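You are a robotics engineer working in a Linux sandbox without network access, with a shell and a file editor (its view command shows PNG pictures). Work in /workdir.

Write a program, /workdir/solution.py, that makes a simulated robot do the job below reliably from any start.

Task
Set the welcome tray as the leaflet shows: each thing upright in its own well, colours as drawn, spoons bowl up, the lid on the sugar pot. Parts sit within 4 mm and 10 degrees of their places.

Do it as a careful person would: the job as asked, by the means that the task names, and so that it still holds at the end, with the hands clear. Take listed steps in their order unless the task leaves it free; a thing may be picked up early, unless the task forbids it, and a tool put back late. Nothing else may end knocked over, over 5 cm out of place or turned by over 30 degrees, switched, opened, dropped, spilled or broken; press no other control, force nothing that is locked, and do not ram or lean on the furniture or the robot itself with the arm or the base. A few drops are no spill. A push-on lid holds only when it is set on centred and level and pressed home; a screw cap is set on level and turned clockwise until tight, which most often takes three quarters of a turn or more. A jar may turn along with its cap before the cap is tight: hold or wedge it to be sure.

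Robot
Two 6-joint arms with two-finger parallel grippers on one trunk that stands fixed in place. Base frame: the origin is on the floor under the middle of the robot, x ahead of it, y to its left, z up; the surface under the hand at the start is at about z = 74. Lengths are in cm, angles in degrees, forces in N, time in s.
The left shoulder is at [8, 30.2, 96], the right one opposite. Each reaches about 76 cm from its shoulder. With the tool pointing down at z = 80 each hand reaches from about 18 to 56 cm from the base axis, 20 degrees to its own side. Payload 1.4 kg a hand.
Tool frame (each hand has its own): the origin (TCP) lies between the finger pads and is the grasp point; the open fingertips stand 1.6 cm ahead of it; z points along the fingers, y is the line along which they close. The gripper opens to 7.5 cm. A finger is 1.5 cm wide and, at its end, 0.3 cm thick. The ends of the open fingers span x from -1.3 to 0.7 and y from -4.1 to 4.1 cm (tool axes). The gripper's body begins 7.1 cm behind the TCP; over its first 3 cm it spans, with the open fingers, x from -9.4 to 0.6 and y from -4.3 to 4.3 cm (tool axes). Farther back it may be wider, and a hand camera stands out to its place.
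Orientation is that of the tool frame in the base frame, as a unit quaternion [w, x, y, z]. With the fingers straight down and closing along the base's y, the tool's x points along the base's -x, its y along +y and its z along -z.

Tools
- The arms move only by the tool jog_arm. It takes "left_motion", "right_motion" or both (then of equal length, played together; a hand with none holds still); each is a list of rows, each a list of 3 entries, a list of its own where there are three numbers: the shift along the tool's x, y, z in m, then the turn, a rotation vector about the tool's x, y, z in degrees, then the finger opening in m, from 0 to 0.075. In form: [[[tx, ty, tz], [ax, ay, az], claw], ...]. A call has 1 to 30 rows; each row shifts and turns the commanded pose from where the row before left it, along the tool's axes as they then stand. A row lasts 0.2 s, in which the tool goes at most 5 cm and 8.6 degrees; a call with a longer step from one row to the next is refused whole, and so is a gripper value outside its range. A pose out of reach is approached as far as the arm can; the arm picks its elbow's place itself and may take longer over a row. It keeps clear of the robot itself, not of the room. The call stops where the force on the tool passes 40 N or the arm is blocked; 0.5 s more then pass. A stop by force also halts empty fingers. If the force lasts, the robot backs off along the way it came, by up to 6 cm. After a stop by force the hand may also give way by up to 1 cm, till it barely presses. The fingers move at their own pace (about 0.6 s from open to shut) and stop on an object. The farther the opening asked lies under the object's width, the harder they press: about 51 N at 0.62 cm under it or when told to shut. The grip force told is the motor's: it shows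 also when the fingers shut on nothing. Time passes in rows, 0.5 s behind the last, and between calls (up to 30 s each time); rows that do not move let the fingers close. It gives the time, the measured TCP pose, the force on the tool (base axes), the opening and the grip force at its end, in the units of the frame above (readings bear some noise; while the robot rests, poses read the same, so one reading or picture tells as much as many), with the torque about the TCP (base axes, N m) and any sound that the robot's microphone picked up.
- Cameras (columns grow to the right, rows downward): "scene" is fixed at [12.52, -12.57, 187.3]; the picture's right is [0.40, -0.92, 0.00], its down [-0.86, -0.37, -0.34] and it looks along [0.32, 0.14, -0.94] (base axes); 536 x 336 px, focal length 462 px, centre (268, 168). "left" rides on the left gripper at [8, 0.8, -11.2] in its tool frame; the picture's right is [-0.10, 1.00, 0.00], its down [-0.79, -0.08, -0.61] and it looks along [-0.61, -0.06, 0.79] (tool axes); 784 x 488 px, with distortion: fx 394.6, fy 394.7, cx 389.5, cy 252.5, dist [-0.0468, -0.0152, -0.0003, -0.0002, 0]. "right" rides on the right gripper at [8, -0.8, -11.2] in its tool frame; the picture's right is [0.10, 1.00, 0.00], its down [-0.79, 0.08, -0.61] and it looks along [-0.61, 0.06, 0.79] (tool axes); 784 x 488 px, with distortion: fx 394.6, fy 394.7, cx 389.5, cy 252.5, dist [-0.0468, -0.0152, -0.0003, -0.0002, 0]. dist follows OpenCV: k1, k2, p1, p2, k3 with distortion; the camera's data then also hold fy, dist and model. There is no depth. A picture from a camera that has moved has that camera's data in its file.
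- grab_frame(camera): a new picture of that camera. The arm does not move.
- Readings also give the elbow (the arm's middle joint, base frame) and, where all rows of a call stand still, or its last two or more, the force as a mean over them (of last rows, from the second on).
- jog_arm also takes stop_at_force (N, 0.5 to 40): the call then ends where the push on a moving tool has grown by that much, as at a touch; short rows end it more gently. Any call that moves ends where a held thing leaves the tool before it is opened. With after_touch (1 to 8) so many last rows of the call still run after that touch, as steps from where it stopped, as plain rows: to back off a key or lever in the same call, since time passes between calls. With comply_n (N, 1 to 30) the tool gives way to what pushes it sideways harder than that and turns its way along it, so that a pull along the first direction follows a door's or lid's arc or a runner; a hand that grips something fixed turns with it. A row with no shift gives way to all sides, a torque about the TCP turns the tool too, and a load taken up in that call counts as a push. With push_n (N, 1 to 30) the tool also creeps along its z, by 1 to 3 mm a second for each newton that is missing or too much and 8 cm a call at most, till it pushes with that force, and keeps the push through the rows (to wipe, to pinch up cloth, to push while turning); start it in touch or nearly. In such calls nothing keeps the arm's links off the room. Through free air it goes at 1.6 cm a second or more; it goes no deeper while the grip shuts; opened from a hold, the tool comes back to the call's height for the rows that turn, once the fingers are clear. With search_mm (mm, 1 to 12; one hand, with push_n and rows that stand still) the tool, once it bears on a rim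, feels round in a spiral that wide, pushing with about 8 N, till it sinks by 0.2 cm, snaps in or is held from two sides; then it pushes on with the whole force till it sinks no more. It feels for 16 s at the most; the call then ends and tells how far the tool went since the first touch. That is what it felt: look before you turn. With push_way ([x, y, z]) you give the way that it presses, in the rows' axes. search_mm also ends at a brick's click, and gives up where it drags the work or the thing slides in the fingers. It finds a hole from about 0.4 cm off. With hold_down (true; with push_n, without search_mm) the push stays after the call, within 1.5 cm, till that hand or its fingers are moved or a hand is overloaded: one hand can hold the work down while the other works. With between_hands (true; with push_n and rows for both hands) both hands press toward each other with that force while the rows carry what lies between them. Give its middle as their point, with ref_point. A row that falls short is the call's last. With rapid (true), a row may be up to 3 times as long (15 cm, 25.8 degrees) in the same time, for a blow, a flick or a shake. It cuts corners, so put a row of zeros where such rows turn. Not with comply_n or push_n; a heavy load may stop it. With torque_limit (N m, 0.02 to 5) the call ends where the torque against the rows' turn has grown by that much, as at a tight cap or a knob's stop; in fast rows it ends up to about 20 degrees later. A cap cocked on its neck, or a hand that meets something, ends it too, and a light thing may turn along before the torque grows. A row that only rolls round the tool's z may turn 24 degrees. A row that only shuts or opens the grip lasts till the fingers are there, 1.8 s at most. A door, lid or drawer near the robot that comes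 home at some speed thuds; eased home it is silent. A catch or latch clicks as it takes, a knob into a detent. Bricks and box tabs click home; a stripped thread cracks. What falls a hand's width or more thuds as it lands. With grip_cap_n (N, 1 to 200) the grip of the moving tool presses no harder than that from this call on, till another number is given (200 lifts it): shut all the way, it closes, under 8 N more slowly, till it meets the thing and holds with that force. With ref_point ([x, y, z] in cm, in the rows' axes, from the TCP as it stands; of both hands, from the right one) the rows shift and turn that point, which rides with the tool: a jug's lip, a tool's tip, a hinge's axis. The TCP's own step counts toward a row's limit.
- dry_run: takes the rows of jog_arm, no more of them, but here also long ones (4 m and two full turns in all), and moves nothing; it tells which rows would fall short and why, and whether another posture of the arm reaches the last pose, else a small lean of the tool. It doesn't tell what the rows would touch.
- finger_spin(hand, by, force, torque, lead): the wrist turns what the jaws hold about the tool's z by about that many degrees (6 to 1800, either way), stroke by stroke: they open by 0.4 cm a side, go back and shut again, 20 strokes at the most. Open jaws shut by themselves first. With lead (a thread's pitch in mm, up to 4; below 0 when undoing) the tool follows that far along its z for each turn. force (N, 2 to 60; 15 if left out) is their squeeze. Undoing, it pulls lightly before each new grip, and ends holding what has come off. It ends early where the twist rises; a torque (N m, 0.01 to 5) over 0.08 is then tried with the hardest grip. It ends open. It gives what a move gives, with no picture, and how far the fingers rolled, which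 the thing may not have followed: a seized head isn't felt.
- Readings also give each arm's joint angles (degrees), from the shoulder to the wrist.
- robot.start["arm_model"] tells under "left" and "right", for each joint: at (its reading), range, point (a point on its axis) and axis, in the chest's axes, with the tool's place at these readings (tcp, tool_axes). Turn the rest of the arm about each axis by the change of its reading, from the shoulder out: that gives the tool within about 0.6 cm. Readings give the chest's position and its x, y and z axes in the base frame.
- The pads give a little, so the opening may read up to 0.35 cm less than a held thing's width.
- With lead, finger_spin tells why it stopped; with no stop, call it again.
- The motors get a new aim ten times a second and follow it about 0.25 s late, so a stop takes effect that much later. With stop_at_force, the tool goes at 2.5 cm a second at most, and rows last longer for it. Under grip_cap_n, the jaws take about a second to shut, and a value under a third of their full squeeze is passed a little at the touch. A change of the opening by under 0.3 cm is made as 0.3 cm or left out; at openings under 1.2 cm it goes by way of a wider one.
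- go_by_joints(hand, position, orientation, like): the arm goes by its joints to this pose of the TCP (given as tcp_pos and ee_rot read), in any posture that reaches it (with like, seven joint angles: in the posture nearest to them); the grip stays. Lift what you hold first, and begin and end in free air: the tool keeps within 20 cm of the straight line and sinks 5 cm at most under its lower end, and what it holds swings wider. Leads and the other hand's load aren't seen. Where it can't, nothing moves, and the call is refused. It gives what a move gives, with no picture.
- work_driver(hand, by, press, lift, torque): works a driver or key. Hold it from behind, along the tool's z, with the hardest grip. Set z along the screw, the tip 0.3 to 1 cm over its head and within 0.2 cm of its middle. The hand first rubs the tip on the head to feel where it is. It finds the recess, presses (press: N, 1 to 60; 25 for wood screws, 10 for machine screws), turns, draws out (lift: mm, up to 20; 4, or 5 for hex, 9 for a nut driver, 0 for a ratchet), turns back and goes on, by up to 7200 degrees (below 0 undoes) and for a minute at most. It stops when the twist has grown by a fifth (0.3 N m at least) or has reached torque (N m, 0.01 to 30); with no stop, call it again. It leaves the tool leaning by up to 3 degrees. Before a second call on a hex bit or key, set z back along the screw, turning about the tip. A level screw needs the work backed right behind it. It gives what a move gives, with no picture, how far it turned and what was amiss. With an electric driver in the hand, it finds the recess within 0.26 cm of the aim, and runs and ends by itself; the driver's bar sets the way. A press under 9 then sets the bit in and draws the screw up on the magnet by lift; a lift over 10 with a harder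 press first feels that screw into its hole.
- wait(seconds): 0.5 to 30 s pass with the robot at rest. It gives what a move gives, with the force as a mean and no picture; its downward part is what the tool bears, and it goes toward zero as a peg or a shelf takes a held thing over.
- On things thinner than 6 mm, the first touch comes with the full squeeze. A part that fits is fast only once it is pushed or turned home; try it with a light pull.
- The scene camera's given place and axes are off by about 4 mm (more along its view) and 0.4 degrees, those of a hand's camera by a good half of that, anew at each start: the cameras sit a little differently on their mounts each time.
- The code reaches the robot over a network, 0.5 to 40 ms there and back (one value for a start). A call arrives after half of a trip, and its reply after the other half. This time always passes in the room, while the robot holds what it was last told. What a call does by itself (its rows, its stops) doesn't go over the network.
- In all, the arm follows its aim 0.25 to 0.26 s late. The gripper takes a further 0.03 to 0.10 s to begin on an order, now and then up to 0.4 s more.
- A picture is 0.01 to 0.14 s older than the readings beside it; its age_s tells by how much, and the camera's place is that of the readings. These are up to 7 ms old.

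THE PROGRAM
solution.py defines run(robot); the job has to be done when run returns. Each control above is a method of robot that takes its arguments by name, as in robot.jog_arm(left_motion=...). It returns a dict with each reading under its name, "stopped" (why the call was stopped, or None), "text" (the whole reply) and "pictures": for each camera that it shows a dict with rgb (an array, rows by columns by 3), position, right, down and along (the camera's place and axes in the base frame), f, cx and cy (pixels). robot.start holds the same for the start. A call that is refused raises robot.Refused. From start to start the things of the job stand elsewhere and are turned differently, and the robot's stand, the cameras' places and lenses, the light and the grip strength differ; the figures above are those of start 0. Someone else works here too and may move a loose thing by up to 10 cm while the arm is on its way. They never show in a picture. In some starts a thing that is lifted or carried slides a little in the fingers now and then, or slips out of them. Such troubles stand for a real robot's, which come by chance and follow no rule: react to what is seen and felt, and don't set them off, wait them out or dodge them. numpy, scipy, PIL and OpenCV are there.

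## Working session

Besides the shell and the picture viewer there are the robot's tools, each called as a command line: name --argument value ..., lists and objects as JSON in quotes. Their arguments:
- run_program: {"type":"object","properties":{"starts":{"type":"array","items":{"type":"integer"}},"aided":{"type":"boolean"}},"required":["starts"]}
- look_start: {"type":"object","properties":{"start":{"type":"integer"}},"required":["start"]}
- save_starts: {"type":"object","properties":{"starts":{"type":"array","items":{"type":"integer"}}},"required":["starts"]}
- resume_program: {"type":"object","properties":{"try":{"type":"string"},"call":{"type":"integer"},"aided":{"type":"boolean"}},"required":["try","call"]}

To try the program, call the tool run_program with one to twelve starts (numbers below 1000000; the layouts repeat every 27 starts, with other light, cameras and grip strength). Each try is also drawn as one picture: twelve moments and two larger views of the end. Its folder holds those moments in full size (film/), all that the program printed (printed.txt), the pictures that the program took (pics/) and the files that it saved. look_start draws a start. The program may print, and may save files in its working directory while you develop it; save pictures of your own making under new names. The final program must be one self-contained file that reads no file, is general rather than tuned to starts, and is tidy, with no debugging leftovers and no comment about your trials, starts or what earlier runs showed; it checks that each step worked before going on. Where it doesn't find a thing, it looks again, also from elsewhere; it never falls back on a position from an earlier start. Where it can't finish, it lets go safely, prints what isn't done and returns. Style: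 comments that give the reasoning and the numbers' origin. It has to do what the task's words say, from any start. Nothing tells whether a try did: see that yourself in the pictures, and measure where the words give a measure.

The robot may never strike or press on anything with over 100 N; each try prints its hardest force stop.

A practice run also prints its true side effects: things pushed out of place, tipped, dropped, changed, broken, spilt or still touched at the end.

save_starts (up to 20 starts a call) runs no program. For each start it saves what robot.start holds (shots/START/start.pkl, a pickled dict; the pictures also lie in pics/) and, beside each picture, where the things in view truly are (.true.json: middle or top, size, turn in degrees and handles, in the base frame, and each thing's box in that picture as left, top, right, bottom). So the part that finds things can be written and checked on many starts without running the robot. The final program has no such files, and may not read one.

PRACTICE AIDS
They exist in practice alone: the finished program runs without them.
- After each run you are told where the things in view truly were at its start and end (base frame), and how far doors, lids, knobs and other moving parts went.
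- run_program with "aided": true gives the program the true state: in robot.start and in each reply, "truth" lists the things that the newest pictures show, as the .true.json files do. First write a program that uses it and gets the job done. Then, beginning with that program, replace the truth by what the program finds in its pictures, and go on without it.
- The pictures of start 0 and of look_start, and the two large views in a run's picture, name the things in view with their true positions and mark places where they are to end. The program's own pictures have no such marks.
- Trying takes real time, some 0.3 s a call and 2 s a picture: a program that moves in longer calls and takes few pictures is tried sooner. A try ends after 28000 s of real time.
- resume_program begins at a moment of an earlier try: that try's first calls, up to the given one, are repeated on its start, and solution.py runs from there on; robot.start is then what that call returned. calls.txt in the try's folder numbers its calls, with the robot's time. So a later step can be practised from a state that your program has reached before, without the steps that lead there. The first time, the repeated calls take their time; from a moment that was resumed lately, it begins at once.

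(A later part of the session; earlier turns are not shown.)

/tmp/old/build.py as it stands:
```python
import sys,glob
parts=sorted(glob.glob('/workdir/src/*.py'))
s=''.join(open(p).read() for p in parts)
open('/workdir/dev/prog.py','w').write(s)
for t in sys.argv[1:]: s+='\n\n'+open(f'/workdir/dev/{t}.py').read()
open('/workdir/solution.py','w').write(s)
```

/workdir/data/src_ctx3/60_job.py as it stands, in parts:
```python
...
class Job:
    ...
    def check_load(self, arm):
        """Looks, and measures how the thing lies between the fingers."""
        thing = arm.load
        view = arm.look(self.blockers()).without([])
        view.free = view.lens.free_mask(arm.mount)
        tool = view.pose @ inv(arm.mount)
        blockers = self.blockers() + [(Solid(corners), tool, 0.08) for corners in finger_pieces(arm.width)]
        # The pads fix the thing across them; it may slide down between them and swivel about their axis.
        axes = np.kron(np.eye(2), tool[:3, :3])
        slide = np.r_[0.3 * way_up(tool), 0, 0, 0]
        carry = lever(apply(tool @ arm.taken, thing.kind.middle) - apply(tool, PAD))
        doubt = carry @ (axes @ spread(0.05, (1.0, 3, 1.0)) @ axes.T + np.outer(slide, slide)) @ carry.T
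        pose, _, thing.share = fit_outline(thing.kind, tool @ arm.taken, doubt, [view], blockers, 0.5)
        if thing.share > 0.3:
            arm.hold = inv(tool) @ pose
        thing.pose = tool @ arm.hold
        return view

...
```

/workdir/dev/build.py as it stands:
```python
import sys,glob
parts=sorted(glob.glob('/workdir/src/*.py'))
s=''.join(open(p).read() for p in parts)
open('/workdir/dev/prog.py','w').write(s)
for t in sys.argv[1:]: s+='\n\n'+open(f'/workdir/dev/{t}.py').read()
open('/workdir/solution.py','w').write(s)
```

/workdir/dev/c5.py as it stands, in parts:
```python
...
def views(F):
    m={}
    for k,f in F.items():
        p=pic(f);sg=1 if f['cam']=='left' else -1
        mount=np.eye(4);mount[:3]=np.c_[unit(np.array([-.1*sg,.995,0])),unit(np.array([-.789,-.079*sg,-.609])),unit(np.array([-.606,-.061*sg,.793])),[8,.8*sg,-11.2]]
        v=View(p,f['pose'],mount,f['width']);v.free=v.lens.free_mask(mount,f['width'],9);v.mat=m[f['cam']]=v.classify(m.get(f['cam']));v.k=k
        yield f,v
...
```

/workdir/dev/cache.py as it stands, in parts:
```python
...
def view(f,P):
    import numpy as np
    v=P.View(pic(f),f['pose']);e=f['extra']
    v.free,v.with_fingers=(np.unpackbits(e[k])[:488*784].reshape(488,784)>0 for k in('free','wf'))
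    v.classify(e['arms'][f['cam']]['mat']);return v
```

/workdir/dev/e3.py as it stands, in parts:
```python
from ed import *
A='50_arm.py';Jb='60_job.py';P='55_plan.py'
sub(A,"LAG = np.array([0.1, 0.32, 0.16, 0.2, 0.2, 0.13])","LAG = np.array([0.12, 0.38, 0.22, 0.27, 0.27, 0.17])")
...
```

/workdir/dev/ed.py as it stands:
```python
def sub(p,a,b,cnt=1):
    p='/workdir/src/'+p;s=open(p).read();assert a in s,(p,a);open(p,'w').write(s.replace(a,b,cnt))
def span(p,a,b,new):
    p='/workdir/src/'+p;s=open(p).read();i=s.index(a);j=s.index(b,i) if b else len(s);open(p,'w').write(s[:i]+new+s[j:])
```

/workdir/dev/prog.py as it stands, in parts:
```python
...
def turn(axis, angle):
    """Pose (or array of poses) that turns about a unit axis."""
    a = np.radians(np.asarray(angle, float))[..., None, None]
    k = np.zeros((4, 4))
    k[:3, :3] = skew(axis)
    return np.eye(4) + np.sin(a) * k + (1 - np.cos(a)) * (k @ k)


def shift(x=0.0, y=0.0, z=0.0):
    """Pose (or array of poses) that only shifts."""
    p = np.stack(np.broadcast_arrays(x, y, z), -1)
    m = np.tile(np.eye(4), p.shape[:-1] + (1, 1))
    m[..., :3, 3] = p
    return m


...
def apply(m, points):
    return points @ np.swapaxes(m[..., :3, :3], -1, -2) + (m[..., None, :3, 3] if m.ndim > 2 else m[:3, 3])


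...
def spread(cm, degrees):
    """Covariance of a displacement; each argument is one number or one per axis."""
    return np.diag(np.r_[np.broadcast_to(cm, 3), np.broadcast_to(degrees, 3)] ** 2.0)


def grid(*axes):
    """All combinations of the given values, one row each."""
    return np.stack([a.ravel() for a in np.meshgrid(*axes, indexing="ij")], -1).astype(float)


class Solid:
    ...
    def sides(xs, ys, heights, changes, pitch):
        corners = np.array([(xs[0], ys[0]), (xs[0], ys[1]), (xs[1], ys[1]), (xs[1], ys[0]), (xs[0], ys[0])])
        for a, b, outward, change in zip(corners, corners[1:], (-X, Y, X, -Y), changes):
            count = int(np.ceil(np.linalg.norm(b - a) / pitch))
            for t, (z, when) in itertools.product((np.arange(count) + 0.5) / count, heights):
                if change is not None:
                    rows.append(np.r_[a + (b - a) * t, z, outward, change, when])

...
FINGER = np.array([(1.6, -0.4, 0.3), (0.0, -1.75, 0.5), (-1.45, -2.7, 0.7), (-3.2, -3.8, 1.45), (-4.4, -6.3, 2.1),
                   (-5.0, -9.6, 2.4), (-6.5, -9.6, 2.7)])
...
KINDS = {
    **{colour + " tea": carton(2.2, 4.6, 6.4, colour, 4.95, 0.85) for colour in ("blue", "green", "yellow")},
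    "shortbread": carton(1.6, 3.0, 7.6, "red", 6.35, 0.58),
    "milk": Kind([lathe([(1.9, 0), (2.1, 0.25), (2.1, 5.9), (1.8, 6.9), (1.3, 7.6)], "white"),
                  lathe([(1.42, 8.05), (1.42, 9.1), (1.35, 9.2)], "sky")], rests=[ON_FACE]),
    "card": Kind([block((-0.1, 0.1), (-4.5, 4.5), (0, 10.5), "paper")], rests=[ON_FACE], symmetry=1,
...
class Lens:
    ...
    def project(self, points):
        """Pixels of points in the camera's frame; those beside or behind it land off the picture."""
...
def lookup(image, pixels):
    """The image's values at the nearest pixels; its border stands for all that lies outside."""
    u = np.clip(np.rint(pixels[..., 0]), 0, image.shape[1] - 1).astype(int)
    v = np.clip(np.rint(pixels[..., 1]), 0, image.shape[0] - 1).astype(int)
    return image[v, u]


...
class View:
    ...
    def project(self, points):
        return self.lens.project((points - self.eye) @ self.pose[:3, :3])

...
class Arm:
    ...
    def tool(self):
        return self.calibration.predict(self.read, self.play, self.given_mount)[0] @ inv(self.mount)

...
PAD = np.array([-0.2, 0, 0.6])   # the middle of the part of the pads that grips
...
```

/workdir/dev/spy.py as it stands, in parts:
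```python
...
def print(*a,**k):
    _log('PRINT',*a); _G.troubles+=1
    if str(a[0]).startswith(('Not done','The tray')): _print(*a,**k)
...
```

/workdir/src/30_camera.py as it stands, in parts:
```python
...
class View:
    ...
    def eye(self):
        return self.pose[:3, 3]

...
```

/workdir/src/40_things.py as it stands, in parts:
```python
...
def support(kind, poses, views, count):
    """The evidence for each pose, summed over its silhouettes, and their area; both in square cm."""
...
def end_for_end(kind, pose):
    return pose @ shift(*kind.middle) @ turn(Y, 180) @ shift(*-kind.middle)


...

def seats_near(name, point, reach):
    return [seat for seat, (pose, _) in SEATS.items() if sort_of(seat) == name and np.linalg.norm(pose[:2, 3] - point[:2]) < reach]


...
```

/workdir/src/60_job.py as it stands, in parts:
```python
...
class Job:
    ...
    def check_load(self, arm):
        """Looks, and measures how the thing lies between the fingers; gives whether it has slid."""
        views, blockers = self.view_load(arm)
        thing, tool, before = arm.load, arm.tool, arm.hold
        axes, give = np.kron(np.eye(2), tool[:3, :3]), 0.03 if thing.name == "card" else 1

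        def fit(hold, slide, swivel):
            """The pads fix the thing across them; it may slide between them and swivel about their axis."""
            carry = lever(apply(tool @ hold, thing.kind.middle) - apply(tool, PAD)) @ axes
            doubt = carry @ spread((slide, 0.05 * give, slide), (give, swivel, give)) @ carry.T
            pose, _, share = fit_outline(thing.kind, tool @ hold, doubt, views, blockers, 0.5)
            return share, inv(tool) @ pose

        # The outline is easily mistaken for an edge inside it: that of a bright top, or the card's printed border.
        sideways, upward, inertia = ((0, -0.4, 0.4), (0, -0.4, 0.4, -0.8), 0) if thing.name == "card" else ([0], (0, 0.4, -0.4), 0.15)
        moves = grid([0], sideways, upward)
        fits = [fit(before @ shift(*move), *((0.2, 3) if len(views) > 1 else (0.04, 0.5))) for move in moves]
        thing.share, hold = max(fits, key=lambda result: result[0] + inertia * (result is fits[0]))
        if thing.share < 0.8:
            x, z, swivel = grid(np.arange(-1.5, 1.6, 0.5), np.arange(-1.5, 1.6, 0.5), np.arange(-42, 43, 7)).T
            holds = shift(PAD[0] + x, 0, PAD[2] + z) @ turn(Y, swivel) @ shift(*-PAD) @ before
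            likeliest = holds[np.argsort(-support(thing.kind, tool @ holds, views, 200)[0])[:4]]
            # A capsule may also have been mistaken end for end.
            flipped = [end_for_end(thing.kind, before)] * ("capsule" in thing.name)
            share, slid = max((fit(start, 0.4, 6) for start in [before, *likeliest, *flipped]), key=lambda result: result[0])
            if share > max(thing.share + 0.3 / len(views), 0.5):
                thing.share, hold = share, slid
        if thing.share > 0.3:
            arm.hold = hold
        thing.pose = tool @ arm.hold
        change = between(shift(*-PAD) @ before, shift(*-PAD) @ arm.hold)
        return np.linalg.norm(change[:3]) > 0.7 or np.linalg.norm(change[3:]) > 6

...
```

```bash
cd /workdir/dev; export OMP_NUM_THREADS=1; python build.py rec spy; for r in 24 21; do grep -E "pic|load|witness|PUT|seen" ../runs/037_start$r/log.txt | awk '$1>=212 && $1<=262' | cut -c1-150; done
```

```text
 221   witness dist 32 angle 44 slant 67 cpu 1.2
 221  PUT [10.25  2.   75.8 ] 1.6 lean 22 [  7.  58. -37.  46.  13.  96.]
 223   pic 39 right 245/0.92 d0.05,0.04
 224   pic 40 left 99/0.68 d0.04,0.07
 224   load  s0.56 w0.08 dh [ 0.23  0.    0.63  0.   -0.95  0.  ] foot [12.33  2.61 79.73] 
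 224      cc seen [1.97 0.63 1.93] [  4.61 -19.9   -1.01]
 237   pic 41 right 235/0.85 d0.11,0.19
 238   pic 42 left 97/0.66 d0.03,0.05
 238   load  s0.85 w0.08 dh [-0.26  0.    0.56 -0.01  0.74  0.  ] foot [11.55  1.94 78.94] 
 238      cc seen [ 1.23 -0.03  1.01] [  6.32 -18.77  -0.69]
 251   pic 43 right 237/0.93 d0.03,0.04
 252   pic 44 left 82/0.62 d0.03,0.04
 252   load  s0.64 w0.08 dh [ 0.02 -0.   -0.59  0.   -0.95 -0.  ] foot [10.86  1.62 78.27] 
 252      cc seen [ 0.53 -0.36  0.38] [  5.8  -17.61  -0.64]
 255   pic 45 right 275/0.94 d0.03,0.07
 256   pic 46 left 118/0.80 d0.03,0.05
 256   load  s0.59 w0.08 dh [-0.1   0.    0.39 -0.    0.76  0.  ] foot [11.35  2.41 79.36] 
 256      cc seen [1.06 0.44 1.41] [  6.59 -18.24  -0.42]
 212   witness dist 41 angle 47 slant 73 cpu 1.1
 212  PUT [10.25  2.   75.8 ] 1.6 lean 24 [ 18.  61. -42.  44.   8. 106.]
 214   pic 39 right 247/0.97 d0.03,0.07
 215   pic 40 left 310/0.90 d0.12,0.18
 215   load  s0.59 w0.07 dh [ 0.36  0.   -0.3  -0.   -0.01 -0.  ] foot [10.53  2.65 79.4 ] 
 215      cc seen [0.22 0.68 1.53] [  5.69 -17.91  -0.46]
 228   pic 41 right 228/0.95 d0.07,0.08
 229   pic 42 left 317/0.91 d0.02,0.04
 229   load SLID s0.66 w0.07 dh [-0.66  0.    0.75 -0.    0.16  0.  ] foot [10.89  1.62 78.23] 
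 229      cc seen [ 0.53 -0.35  0.32] [  6.04 -17.62  -1.14]
 235   witness dist 41 angle 46 slant 73 cpu 1.0
 235  PUT [10.25  2.   75.8 ] 1.6 lean 24 [ 18.  61. -42.  44.   7. 107.]
 237   pic 43 right 252/0.97 d0.06,0.08
 238   pic 44 left 497/0.95 d0.10,0.09
 238   load  s0.64 w0.07 dh [-0.42 -0.    0.28  0.   -0.66  0.  ] foot [10.62  2.28 78.66] 
 238      cc seen [0.3  0.29 0.84] [  4.87 -17.9   -0.44]
 253   pic 45 right 275/0.94 d0.04,0.06
 254   pic 46 left 499/0.95 d0.03,0.02
 254   load  s0.71 w0.07 dh [-0.02  0.   -0.03 -0.01 -0.91  0.  ] foot [11.1   2.1  79.87] 
 254      cc seen [0.73 0.12 2.  ] [  5.54 -18.13  -1.21]
```

```bash
cd /workdir/dev; export OMP_NUM_THREADS=1; python cl.py 037_start24 39 45; cp /tmp/a.png /tmp/b.png; python cl.py 037_start21 39 43; python -c "
import cv2,numpy as np
a=np.vstack([cv2.imread('/tmp/b.png'),cv2.imread('/tmp/a.png')]);cv2.imwrite('/tmp/a.png',cv2.resize(a,None,fx=.8,fy=.8,interpolation=cv2.INTER_AREA))"
```

```text
39 2 [1.81 0.29 2.34] -> [1.97 0.63 1.93] s0.56 hold [ 0. -0.] [  4.62 -19.9   -1.01]
45 2 [0.91 0.31 1.84] -> [1.06 0.44 1.41] s0.59 hold [0. 0.] [  6.59 -18.24  -0.42]
39 2 [0.34 0.45 1.14] -> [0.22 0.68 1.53] s0.58 hold [-0.  0.] [  5.69 -17.91  -0.46]
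43 2 [0.2  0.65 1.19] -> [0.43 0.31 0.46] s0.64 hold [ 0. -0.] [  4.91 -17.9   -0.43]
```

View /tmp/a.png

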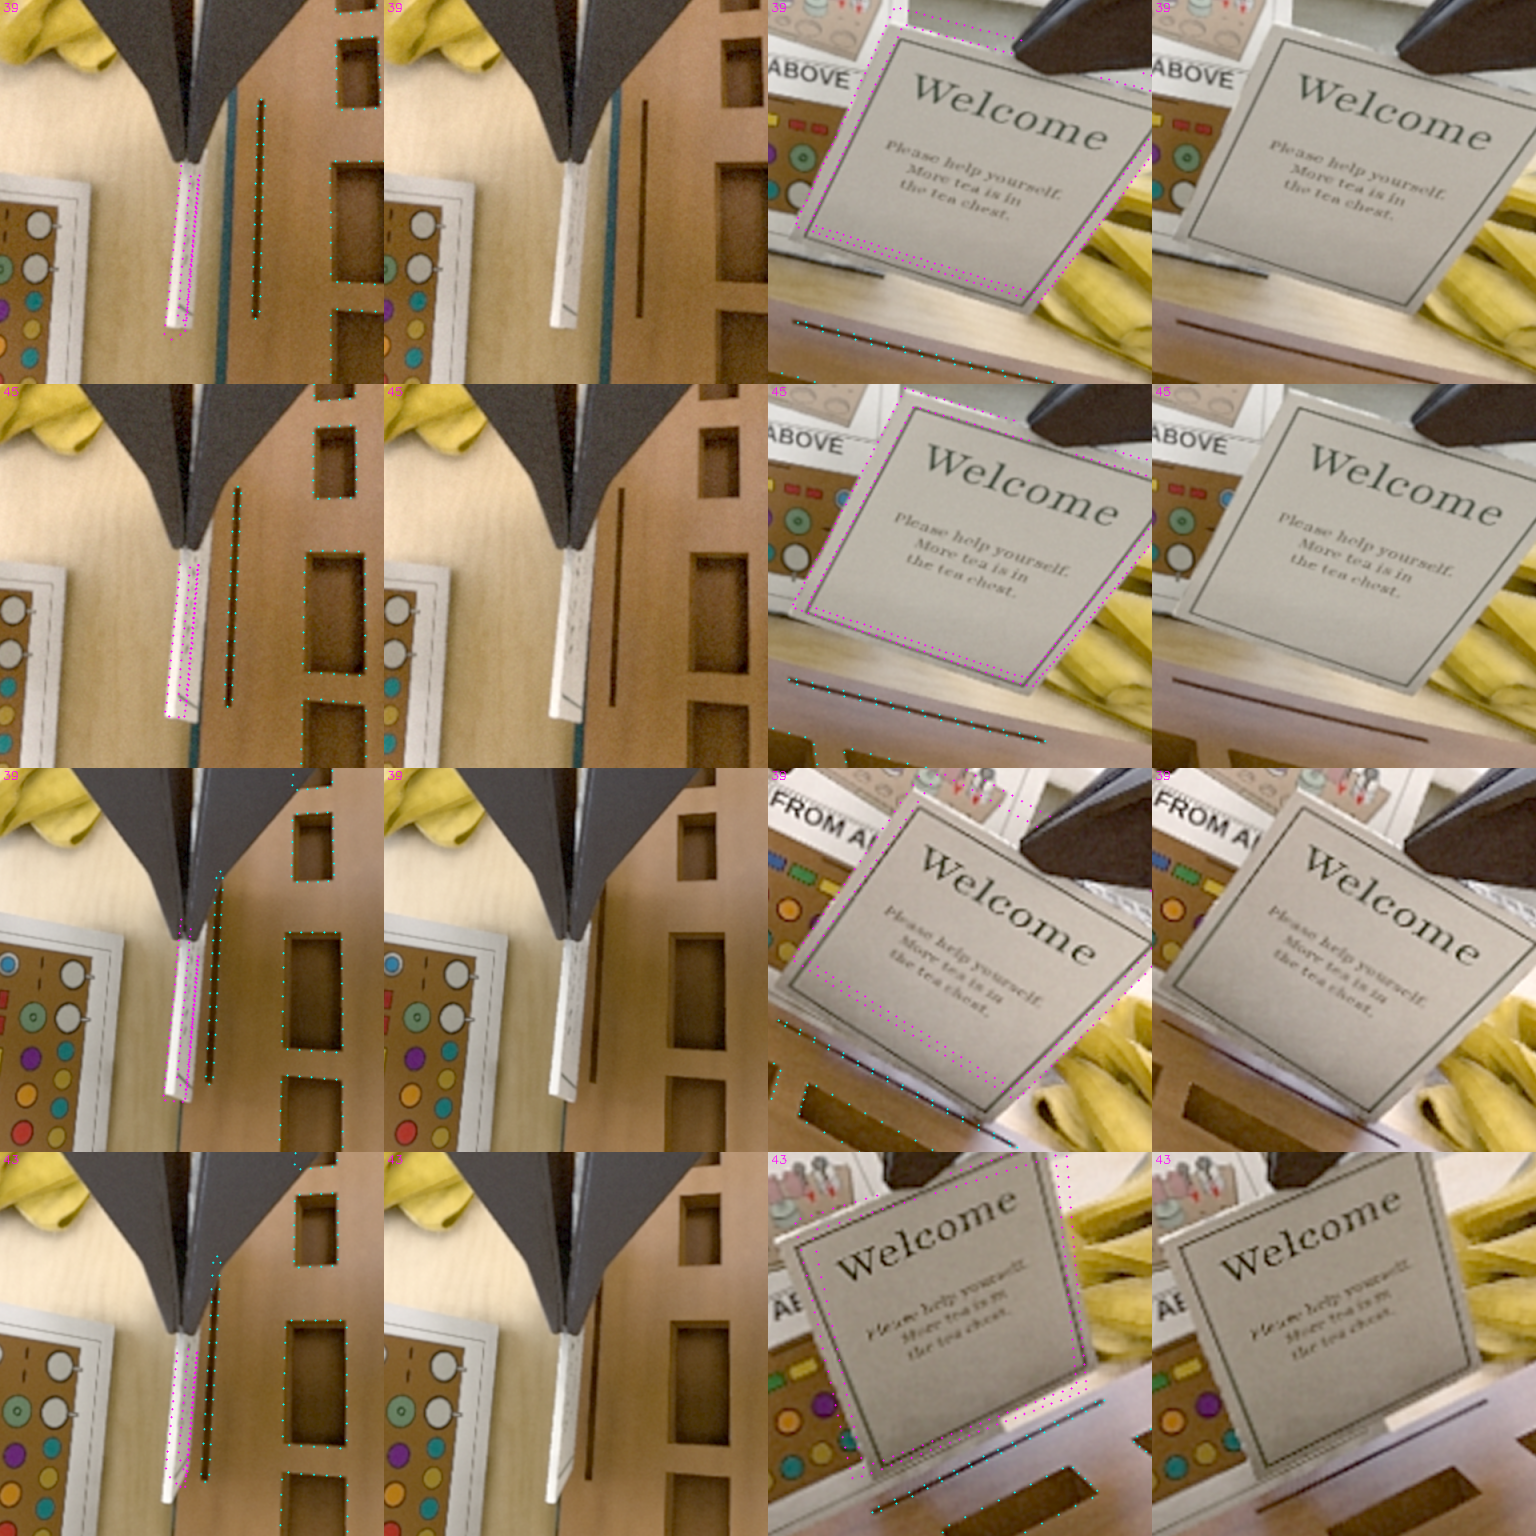

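```bash
cd /workdir/dev; cat > /tmp/e1.py <<'E'
from ed import *
sub('60_job.py','''            doubt = carry @ spread((slide, 0.05 * give, slide), (give, swivel, give)) @ carry.T
''','''            doubt = carry @ spread((slide, 0.05, slide), (1, swivel, 1)) @ carry.T
''')
sub('60_job.py','''        axes, give = np.kron(np.eye(2), tool[:3, :3]), 0.03 if thing.name == "card" else 1
''','''        axes = np.kron(np.eye(2), tool[:3, :3])
''')
sub('60_job.py','(0, 0.4, -0.4, -0.8), 0)' if 0 else '(0, -0.4, 0.4, -0.8), 0)','(0, -0.4, 0.4, -0.8, -1.2), 0)')
E
PYTHONPATH=.:$PYTHONPATH python /tmp/e1.py; python build.py rec spy;export OMP_NUM_THREADS=1; for r in 037_start24 037_start21 037_start9; do python cl.py $r; done; sed -n 1,245p ../src/30_camera.py | grep -n "def edges" -A32
```

```text
29 2 [0.11 0.38 1.06] -> [0.05 0.36 1.21] s0.82 hold [0.03 0.02] [  5.39 -26.32  -0.76]
31 2 [ 0.1   0.01 -0.61] -> [-0.07 -0.04 -0.29] s0.82 hold [ 0.01 -0.  ] [  6.41 -27.29  -1.3 ]
39 2 [1.81 0.29 2.34] -> [2.   0.8  1.26] s0.90 hold [ 0.04 -0.24] [  5.38 -18.36  -0.35]
41 2 [ 1.01 -0.07  1.64] -> [ 1.2  -0.02  1.04] s0.91 hold [ 0.04 -0.02] [  6.53 -18.41  -0.55]
43 2 [ 0.73 -0.06 -0.21] -> [ 0.71 -0.26 -0.16] s0.67 hold [ 0.03 -0.01] [  6.11 -17.41  -0.46]
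45 2 [0.91 0.31 1.84] -> [0.51 0.57 1.71] s0.81 hold [-0.01 -0.45] [  7.31 -15.73   0.23]
47 2 [ 0.32 -0.24 -0.12] -> [-0.16 -0.11  0.13] s0.82 hold [-0.03 -0.39] [  7.07 -15.01  -0.62]
29 2 [0.46 0.53 1.19] -> [0.45 0.46 1.03] s0.87 hold [0.04 0.06] [  5.13 -24.18  -1.22]
31 2 [-0.12 -0.17  0.01] -> [ 0.02 -0.19 -0.48] s0.87 hold [0.04 0.06] [  6.49 -24.14  -1.57]
39 2 [0.34 0.45 1.14] -> [0.49 0.89 0.01] s0.85 hold [ 0.04 -0.2 ] [  6.12 -16.54  -0.45]
41 2 [ 0.26 -0.01  1.22] -> [ 0.45 -1.38  0.47] s0.85 hold [0.04 0.01] [ -1.87 -17.3   -2.47]
43 2 [0.2  0.65 1.19] -> [0.27 0.32 0.8 ] s0.69 hold [ 0.01 -0.05] [  5.14 -17.54  -0.36]
45 2 [0.76 0.24 1.92] -> [0.79 0.43 2.04] s0.74 hold [0.03 0.06] [  5.11 -18.3   -1.24]
47 2 [0.49 0.25 1.64] -> [0.56 0.43 1.73] s0.77 hold [0.03 0.11] [  4.95 -18.83  -1.47]
49 2 [0.58 0.24 1.85] -> [ 0.43 -0.02  2.09] s0.68 hold [ 0.01 -0.01] [  5.4  -18.03  -1.51]
51 2 [0.47 0.31 1.54] -> [0.64 0.16 1.57] s0.78 hold [0.04 0.19] [  5.32 -19.01  -1.5 ]
53 2 [0.62 0.16 1.8 ] -> [ 0.65 -0.32  1.41] s0.66 hold [ 0.   -0.04] [  5.78 -18.18  -1.44]
55 2 [0.21 0.7  1.25] -> [0.16 0.89 1.2 ] s0.93 hold [ 0.05 -0.06] [  6.05 -15.59  -0.72]
57 2 [ 0.23 -0.17 -0.39] -> [ 0.02  0.06 -0.73] s0.86 hold [ 0.04 -0.28] [  8.77 -14.7   -0.64]
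29 2 [0.06 0.63 0.96] -> [-0.1   0.51  1.21] s0.76 hold [0.05 0.02] [  5.05 -23.65  -1.31]
31 2 [ 0.2  -0.05 -0.76] -> [ 0.08  0.02 -0.66] s0.73 hold [0.04 0.06] [  6.58 -24.04  -1.21]
39 2 [0.31 0.45 1.26] -> [0.27 0.28 1.41] s0.91 hold [0.05 0.02] [  4.8  -14.88  -0.82]
41 2 [-0.09 -0.   -0.4 ] -> [-0.09 -0.02 -0.46] s0.88 hold [0.03 0.03] [  7.37 -15.04  -1.12]
132:    def edges(self, points, along, outward, span, strength):
133-        """Looks for an edge within `span` pixels across each point of an outline.
134-
135-        strength(change, spots) rates the relative change of colour, going inward, at each spot.
136-        Gives each edge's pixel, its direction across, and a weight that is 0 where there is none.
137-        """
138-        pixels = self.project(points)
139-        tangent = unit(self.project(points + 0.01 * along) - pixels)
140-        across = np.c_[-tangent[:, 1], tangent[:, 0]]
141-        across *= np.sign(((self.project(points + 0.01 * outward) - pixels) * across).sum(1))[:, None]
142-        pitch = 0.5 if span < 8 else 1.0
143-        steps = np.arange(-span - 2 * pitch, span + 2.1 * pitch, pitch)
144-        spots = pixels[:, None] + steps[:, None] * across[:, None]
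145-        colour = sum(sample(self.rgb, spots + k * tangent[:, None]).astype(np.float32) for k in (-1.5, 0, 1.5)) / 3
146-        # 10 grey levels keep the grain of dark parts from counting as a large relative change.
147-        change = (colour[:, :-2] - colour[:, 2:]) / (2 * pitch) / (colour.mean(1, keepdims=True) + 10)
148-        rating, steps = strength(change, spots[:, 1:-1], across), steps[1:-1]
149-        rating = rating * lookup(self.free, spots[:, 1:-1])
150-        peak = (rating[:, 1:-1] >= rating[:, :-2]) & (rating[:, 1:-1] >= rating[:, 2:])
151-        k = np.argmax(rating[:, 1:-1] * peak * np.exp(-0.5 * (steps[1:-1] / span) ** 2), 1) + 1
152-        rows = np.arange(len(k))
153-        before, best, after = rating[rows, k - 1], rating[rows, k], rating[rows, k + 1]
154-        offset = steps[k] + pitch * np.clip(0.5 * (before - after) / np.minimum(before - 2 * best + after, -1e-6), -1, 1)
155-        weight = np.clip((best - 0.025) / 0.08, 0, 1) * peak[rows, k - 1]
156-        return pixels + offset[:, None] * across, across, weight
157-
158-    def linearise(self, points, centre, found, across):
159-        """How far the points project from the edges found, and how that changes if they move together."""
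160-        pixels = self.project(points)
161-        slope = np.stack([((self.project(points + 0.001 * axis) - pixels) * across).sum(1) for axis in (X, Y, Z)], 1) * 1000
162-        return ((pixels - found) * across).sum(1), np.c_[slope, np.cross(points - centre, slope) * np.radians(1)]
163-
164-
```

```bash
cd /workdir/dev; cat > /tmp/e1.py <<'E'
from ed import *
span('60_job.py','''        # The outline is easily mistaken for an edge inside it''','''        if thing.share > 0.3:
            arm.hold = hold''','''        def slid(slides, swivels):
            x, z, swivel = grid(slides, slides, swivels).T
            return shift(PAD[0] + x, 0, PAD[2] + z) @ turn(Y, swivel) @ shift(*-PAD) @ before

        # The outline is easily mistaken for an edge inside it: that of a bright top, or the card's printed border.
        starts, inertia = before @ shift(z=np.array([0, 0.4, -0.4])), 0.15
        if thing.name == "card" and len(views) > 1:
            holds = slid(np.arange(-1.8, 1.9, 0.15), np.arange(-12, 13))
            starts, inertia = holds[np.argsort(-border_contrast(tool @ holds, views[arm is self.arms[0]]))[:6]], 0.05
        fits = [fit(start, *((0.2, 3) if len(views) > 1 else (0.04, 0.5))) for start in starts]
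        thing.share, hold = max(fits, key=lambda result: result[0] + inertia * (result is fits[0]))
        if thing.share < 0.8:
            holds = slid(np.arange(-1.5, 1.6, 0.5), np.arange(-42, 43, 7))
            likeliest = holds[np.argsort(-support(thing.kind, tool @ holds, views, 200)[0])[:4]]
            # A capsule may also have been mistaken end for end.
            flipped = [end_for_end(thing.kind, before)] * ("capsule" in thing.name)
            share, other = max((fit(start, 0.4, 6) for start in [before, *likeliest, *flipped]), key=lambda result: result[0])
            if share > max(thing.share + 0.3 / len(views), 0.5):
                thing.share, hold = share, other
''')
sub('40_things.py','''def seats_near(''','''def border_contrast(poses, view):
    """For each pose of the card, how plainly its printed border is darker than the paper on both sides."""
    square = grid([0], *[np.linspace(-1, 1, 10)] * 2)
    square = square[abs(square).max(1) == 1]
    face = 0.1 * X * np.sign((view.eye - poses[0, :3, 3]) @ poses[0, :3, 0]) + 5.25 * Z
    pixels = [view.project(apply(poses, face + square * (0, 4.1 + off, 4.85 + off))) for off in (-0.22, 0, 0.22)]
    inner, line, outer = (lookup(view.rgb.mean(-1), p) for p in pixels)
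    return (np.clip((np.minimum(inner, outer) - line) / (line + 10), 0, 0.15) * lookup(view.free, pixels[1])).sum(1)


def seats_near(''')
E
PYTHONPATH=.:$PYTHONPATH python /tmp/e1.py; python build.py rec spy;export OMP_NUM_THREADS=1; time (for r in 037_start24 037_start21 037_start9 035_start7 035_start12; do echo $r; python cl.py $r; done)
```

```text
037_start24
29 2 [0.11 0.38 1.06] -> [0.01 0.33 1.31] s0.86 hold [ 0.01 -0.03] [  5.54 -26.47  -1.22]
31 2 [ 0.1   0.01 -0.61] -> [-0.06 -0.03 -0.32] s0.82 hold [0.01 0.01] [  6.37 -27.23  -1.27]
39 2 [1.81 0.29 2.34] -> [2.   0.8  1.26] s0.89 hold [ 0.04 -0.24] [  5.39 -18.36  -0.35]
41 2 [ 1.01 -0.07  1.64] -> [ 1.2  -0.02  1.04] s0.92 hold [ 0.04 -0.02] [  6.56 -18.41  -0.51]
43 2 [ 0.73 -0.06 -0.21] -> [ 1.37 -0.49 -1.98] s0.75 hold [0.07 0.15] [  3.94 -18.01  -1.71]
45 2 [0.91 0.31 1.84] -> [0.86 0.47 1.35] s0.67 hold [-0.   -0.16] [  6.64 -17.31  -0.99]
47 2 [ 0.32 -0.24 -0.12] -> [ 0.76 -0.17 -1.63] s0.76 hold [0.05 0.03] [  5.95 -16.93  -1.68]
037_start21
29 2 [0.46 0.53 1.19] -> [0.43 0.48 1.08] s0.81 hold [0.04 0.05] [  4.62 -24.19  -1.41]
31 2 [-0.12 -0.17  0.01] -> [ 0.04 -0.06 -0.53] s0.77 hold [0.04 0.07] [  6.96 -24.15  -1.51]
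39 2 [0.34 0.45 1.14] -> [ 0.51  0.91 -0.03] s0.84 hold [ 0.04 -0.2 ] [  6.33 -16.55  -0.41]
41 2 [ 0.26 -0.01  1.22] -> [ 0.52 -1.38  0.31] s0.87 hold [0.05 0.02] [ -1.77 -17.31  -2.34]
43 2 [0.2  0.65 1.19] -> [ 0.12 -0.32  1.17] s0.84 hold [ 0.04 -0.05] [ -2.29 -17.33  -1.73]
45 2 [0.76 0.24 1.92] -> [ 0.67 -0.41  2.25] s0.90 hold [0.05 0.05] [ -0.49 -18.04  -2.28]
47 2 [0.49 0.25 1.64] -> [ 0.46 -0.41  1.93] s0.89 hold [0.05 0.11] [ -0.39 -18.66  -2.36]
49 2 [0.58 0.24 1.85] -> [ 0.47 -0.96  2.11] s0.82 hold [0.05 0.03] [ -0.46 -17.95  -1.99]
51 2 [0.47 0.31 1.54] -> [ 0.48 -0.51  1.96] s0.91 hold [0.05 0.19] [ -0.81 -18.88  -2.53]
53 2 [0.62 0.16 1.8 ] -> [ 0.37 -1.3   2.16] s0.80 hold [ 0.03 -0.05] [ -2.   -17.92  -2.48]
55 2 [0.21 0.7  1.25] -> [0.16 0.89 1.19] s0.94 hold [ 0.04 -0.05] [  6.08 -15.61  -0.77]
57 2 [ 0.23 -0.17 -0.39] -> [ 0.02  0.04 -0.62] s0.84 hold [ 0.02 -0.25] [  8.68 -14.96  -0.62]
037_start9
29 2 [0.06 0.63 0.96] -> [-0.28  0.48  1.64] s0.85 hold [0.02 0.03] [  5.18 -23.4   -1.01]
31 2 [ 0.2  -0.05 -0.76] -> [ 0.01  0.02 -0.51] s0.77 hold [0.02 0.05] [  7.04 -23.99  -1.3 ]
39 2 [0.31 0.45 1.26] -> [0.28 0.28 1.43] s0.90 hold [0.05 0.03] [  4.75 -14.9   -0.75]
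41 2 [-0.09 -0.   -0.4 ] -> [-0.09 -0.01 -0.47] s0.88 hold [0.03 0.03] [  7.39 -15.02  -1.12]
035_start7
29 2 [0.29 0.4  1.23] -> [0.3  0.25 1.15] s0.83 hold [0.02 0.02] [  5.32 -13.48  -0.42]
31 2 [ 0.16  0.52 -0.81] -> [ 0.06  0.5  -0.75] s0.79 hold [0.02 0.1 ] [  7.88 -13.42  -0.71]
33 2 [ 0.02 -0.01 -0.61] -> [ 0.05  0.01 -0.72] s0.75 hold [0.01 0.1 ] [  7.26 -13.53  -0.74]
41 2 [0.47 0.54 1.6 ] -> [0.56 0.43 1.49] s0.92 hold [0.03 0.05] [ 6.02 -9.29 -0.03]
43 2 [-0.06  0.11 -0.86] -> [-0.06  0.   -0.77] s0.92 hold [0.02 0.07] [ 7.3  -9.21 -0.58]
035_start12
29 2 [0.56 0.44 1.48] -> [0.43 0.51 2.04] s0.88 hold [0.   0.01] [ 5.74 -9.48 -0.75]
31 2 [ 0.06  0.12 -1.  ] -> [-0.03  0.12 -0.8 ] s0.83 hold [-0.01  0.08] [ 7.23 -8.4   0.17]
39 2 [0.24 0.38 1.36] -> [0.21 0.5  1.43] s0.89 hold [-0.01  0.02] [ 5.66 -8.77 -0.57]
41 2 [ 0.08  0.15 -0.77] -> [-0.07  0.19 -0.75] s0.81 hold [-0.02  0.14] [ 7.26 -8.7  -0.55]
real	0m41.330s
user	0m39.368s
sys	0m1.738s
```

```bash
cd /workdir/dev; export OMP_NUM_THREADS=1; python cl.py 037_start24 43 45 47 >/dev/null; python -c "
import cv2,numpy as np
a=cv2.imread('/tmp/a.png');cv2.imwrite('/tmp/a.png',cv2.resize(a,None,fx=.8,fy=.8,interpolation=cv2.INTER_AREA))"
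```

```text
(no output)
```

View /tmp/a.png

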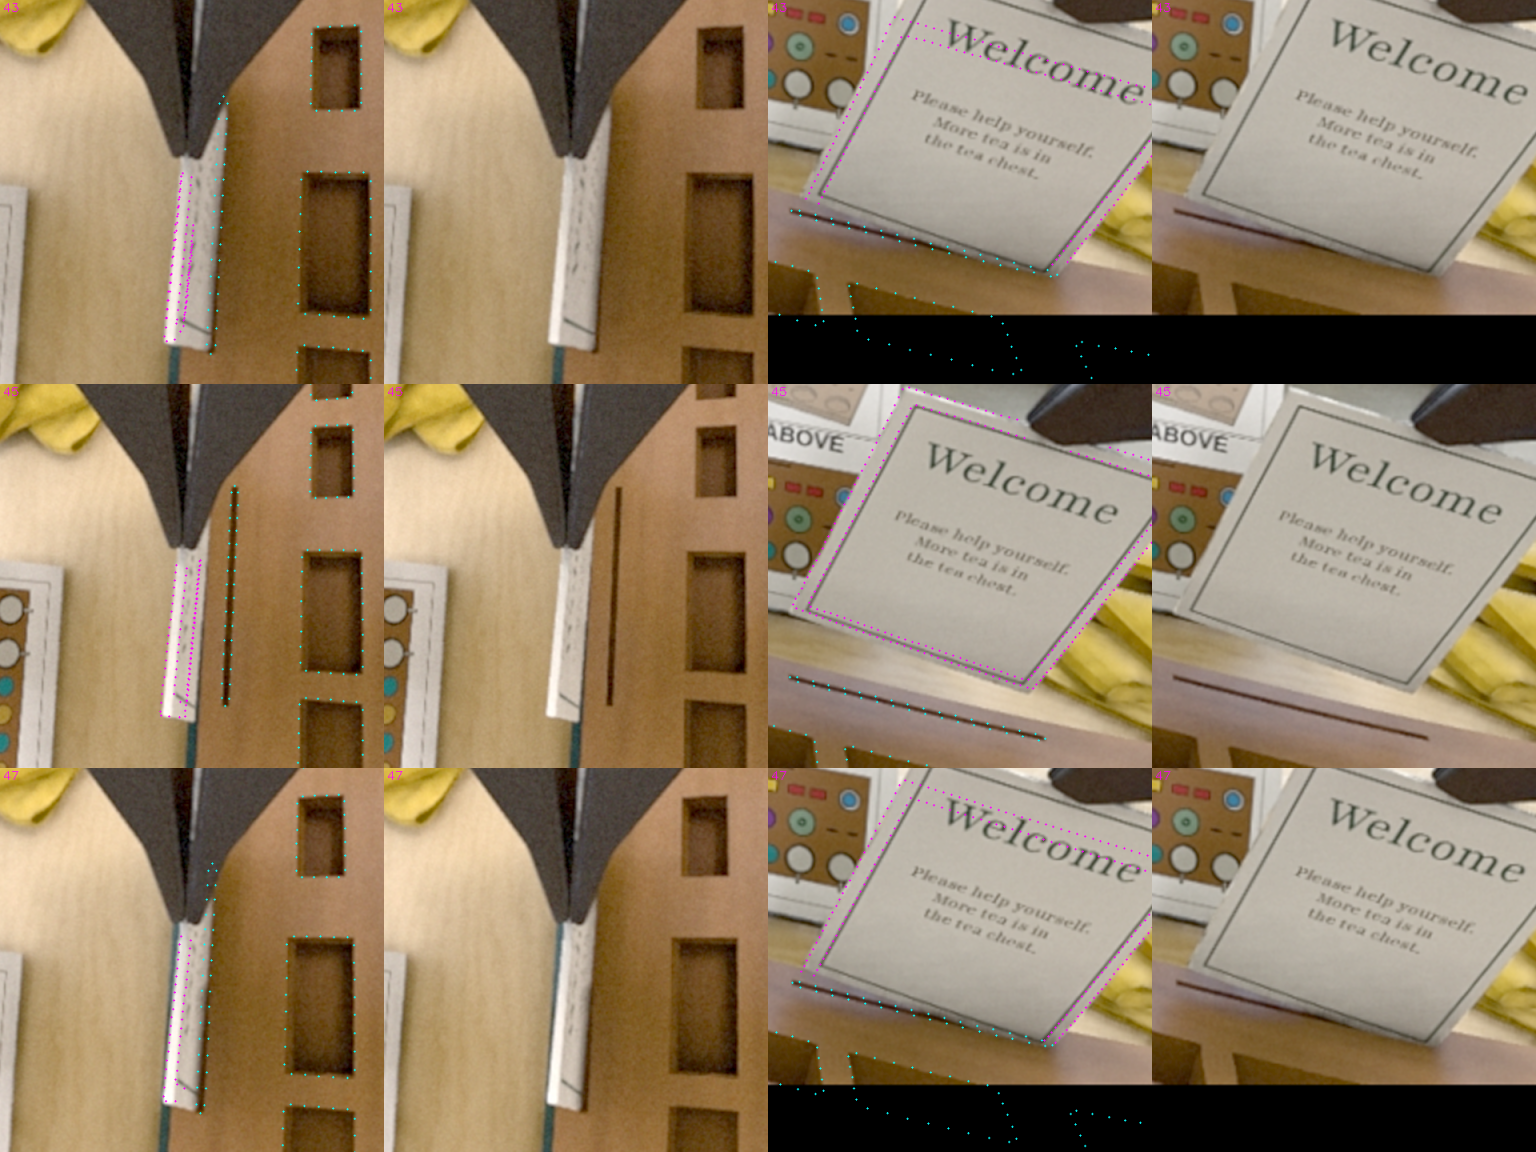

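```bash
cd /workdir/dev; cat > /tmp/e1.py <<'E'
from ed import *
sub('60_job.py','''        def slid(slides, swivels):
            x, z, swivel = grid(slides, slides, swivels).T
            return shift(PAD[0] + x, 0, PAD[2] + z) @ turn(Y, swivel) @ shift(*-PAD) @ before
''','''        def slid(slides, swivels, hinges=(0,)):
            x, z, swivel, hinge = grid(slides, slides, swivels, hinges).T
            return shift(PAD[0] + x, 0, PAD[2] + z) @ turn(X, hinge) @ turn(Y, swivel) @ shift(*-PAD) @ before
''')
sub('60_job.py','''            holds = slid(np.arange(-1.8, 1.9, 0.15), np.arange(-12, 13))
''','''            holds = slid(np.arange(-1.5, 1.6, 0.15), np.arange(-10, 11), np.arange(-4, 5, 2))
            holds = holds[abs(apply(holds, thing.kind.middle * 2)[:, 2] - 0.7) < 1]
''')
E
PYTHONPATH=.:$PYTHONPATH python /tmp/e1.py; python build.py rec spy;export OMP_NUM_THREADS=1; python -c "
import prog as P;print(P.KINDS['card'].middle)"; time (for r in 037_start24 037_start9; do echo $r; python cl.py $r; done)
```

```text
[0.   0.   5.25]
037_start24
037_start9Traceback (most recent call last):
  File "/workdir/dev/cl.py", line 10, in <module>
    b=cn();J.check_load(a)
           ~~~~~~~~~~~~^^^
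  File "/workdir/dev/prog.py", line 2095, in check_load
    holds = holds[abs(apply(holds, thing.kind.middle * 2)[:, 2] - 0.7) < 1]
                      ~~~~~^^^^^^^^^^^^^^^^^^^^^^^^^^^^^^
  File "/workdir/dev/prog.py", line 57, in apply
    return points @ np.swapaxes(m[..., :3, :3], -1, -2) + (m[..., None, :3, 3] if m.ndim > 2 else m[:3, 3])
           ~~~~~~~~~~~~~~~~~~~~~~~~~~~~~~~~~~~~~~~~~~~~~^~~~~~~~~~~~~~~~~~~~~~~~~~~~~~~~~~~~~~~~~~~~~~~~~~~
numpy._core._exceptions._ArrayMemoryError: Unable to allocate 47.9 GiB for an array with shape (46305, 46305, 3) and data type float64
Traceback (most recent call last):
  File "/workdir/dev/cl.py", line 10, in <module>
    b=cn();J.check_load(a)
           ~~~~~~~~~~~~^^^
  File "/workdir/dev/prog.py", line 2095, in check_load
    holds = holds[abs(apply(holds, thing.kind.middle * 2)[:, 2] - 0.7) < 1]
                      ~~~~~^^^^^^^^^^^^^^^^^^^^^^^^^^^^^^
  File "/workdir/dev/prog.py", line 57, in apply
    return points @ np.swapaxes(m[..., :3, :3], -1, -2) + (m[..., None, :3, 3] if m.ndim > 2 else m[:3, 3])
           ~~~~~~~~~~~~~~~~~~~~~~~~~~~~~~~~~~~~~~~~~~~~~^~~~~~~~~~~~~~~~~~~~~~~~~~~~~~~~~~~~~~~~~~~~~~~~~~~
numpy._core._exceptions._ArrayMemoryError: Unable to allocate 47.9 GiB for an array with shape (46305, 46305, 3) and data type float64

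real	0m6.878s
user	0m6.531s
sys	0m0.288s
```

```bash
cd /workdir/dev; cat > /tmp/e1.py <<'E'
from ed import *
span('60_job.py','''            holds = slid(np.arange(-1.5, 1.6, 0.15)''','''        fits = [fit(start''','''            holds = slid(np.arange(-1.2, 1.3, 0.15), np.arange(-10, 11), np.arange(-4, 5, 2))
            pinched = (holds @ shift(z=10.5))[:, 2, 3] < FINGER[0, 0] + 0.1
            starts, inertia = holds[np.argsort(-pinched.astype(int) * border_contrast(tool @ holds, views[arm is self.arms[0]]))[:6]], 0.05
''')
E
PYTHONPATH=.:$PYTHONPATH python /tmp/e1.py; python build.py rec spy;export OMP_NUM_THREADS=1; time (for r in 037_start24 037_start9 037_start21; do echo $r; python cl.py $r; done)
```

```text
037_start24
29 2 [0.11 0.38 1.06] -> [0.04 0.31 1.31] s0.88 hold [ 0.03 -0.04] [  5.29 -26.62  -1.15]
31 2 [ 0.1   0.01 -0.61] -> [ 0.05 -0.03 -0.48] s0.82 hold [ 0.02 -0.02] [  6.25 -27.48  -1.2 ]
39 2 [1.81 0.29 2.34] -> [2.   0.8  1.25] s0.92 hold [ 0.05 -0.24] [  5.4  -18.26  -0.32]
41 2 [ 1.01 -0.07  1.64] -> [ 1.2  -0.02  1.04] s0.92 hold [ 0.04 -0.02] [  6.56 -18.41  -0.51]
43 2 [ 0.73 -0.06 -0.21] -> [-0.01  0.01 -0.36] s0.85 hold [-0.01 -0.78] [  7.3  -13.18   0.26]
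45 2 [0.91 0.31 1.84] -> [0.68 0.62 1.21] s0.92 hold [ 0.01 -0.46] [  7.38 -15.59   0.27]
47 2 [ 0.32 -0.24 -0.12] -> [ 0.01 -0.07 -0.39] s0.89 hold [-0.02 -0.38] [  7.03 -15.    -0.65]
037_start9
29 2 [0.06 0.63 0.96] -> [-0.24  0.46  1.58] s0.80 hold [0.02 0.  ] [  5.04 -23.63  -1.25]
31 2 [ 0.2  -0.05 -0.76] -> [ 0.02 -0.01 -0.48] s0.77 hold [0.02 0.03] [  6.81 -24.15  -1.35]
39 2 [0.31 0.45 1.26] -> [0.8  0.22 1.07] s0.89 hold [0.05 0.52] [  4.25 -17.7   -1.99]
41 2 [-0.09 -0.   -0.4 ] -> [-0.09 -0.01 -0.47] s0.88 hold [0.03 0.03] [  7.39 -15.02  -1.12]
037_start21
29 2 [0.46 0.53 1.19] -> [0.43 0.48 1.08] s0.81 hold [0.04 0.05] [  4.62 -24.19  -1.41]
31 2 [-0.12 -0.17  0.01] -> [ 0.04 -0.06 -0.53] s0.77 hold [0.04 0.07] [  6.96 -24.15  -1.51]
39 2 [0.34 0.45 1.14] -> [ 0.51  0.91 -0.03] s0.84 hold [ 0.04 -0.2 ] [  6.33 -16.55  -0.41]
41 2 [ 0.26 -0.01  1.22] -> [-0.07 -1.24  0.63] s0.79 hold [ 0.06 -0.58] [ -1.18 -13.81  -0.54]
43 2 [0.2  0.65 1.19] -> [ 0.12 -0.32  1.17] s0.84 hold [ 0.04 -0.05] [ -2.29 -17.33  -1.73]
45 2 [0.76 0.24 1.92] -> [ 0.67 -0.41  2.25] s0.90 hold [0.05 0.05] [ -0.49 -18.04  -2.28]
47 2 [0.49 0.25 1.64] -> [ 0.85 -0.47  1.9 ] s0.89 hold [0.06 0.48] [ -0.63 -20.72  -2.58]
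49 2 [0.58 0.24 1.85] -> [ 0.91 -1.03  2.13] s0.90 hold [0.06 0.47] [ -0.77 -20.39  -2.3 ]
51 2 [0.47 0.31 1.54] -> [ 0.76 -0.56  1.86] s0.92 hold [0.07 0.47] [ -0.99 -20.33  -2.96]
53 2 [0.62 0.16 1.8 ] -> [ 0.37 -1.3   2.16] s0.80 hold [ 0.03 -0.05] [ -2.   -17.92  -2.48]
55 2 [0.21 0.7  1.25] -> [0.16 0.89 1.19] s0.94 hold [ 0.04 -0.05] [  6.08 -15.61  -0.77]
57 2 [ 0.23 -0.17 -0.39] -> [ 0.7  -0.12 -0.47] s0.88 hold [0.08 0.46] [  7.85 -18.67  -1.23]
real	0m31.680s
user	0m29.617s
sys	0m1.873s
```

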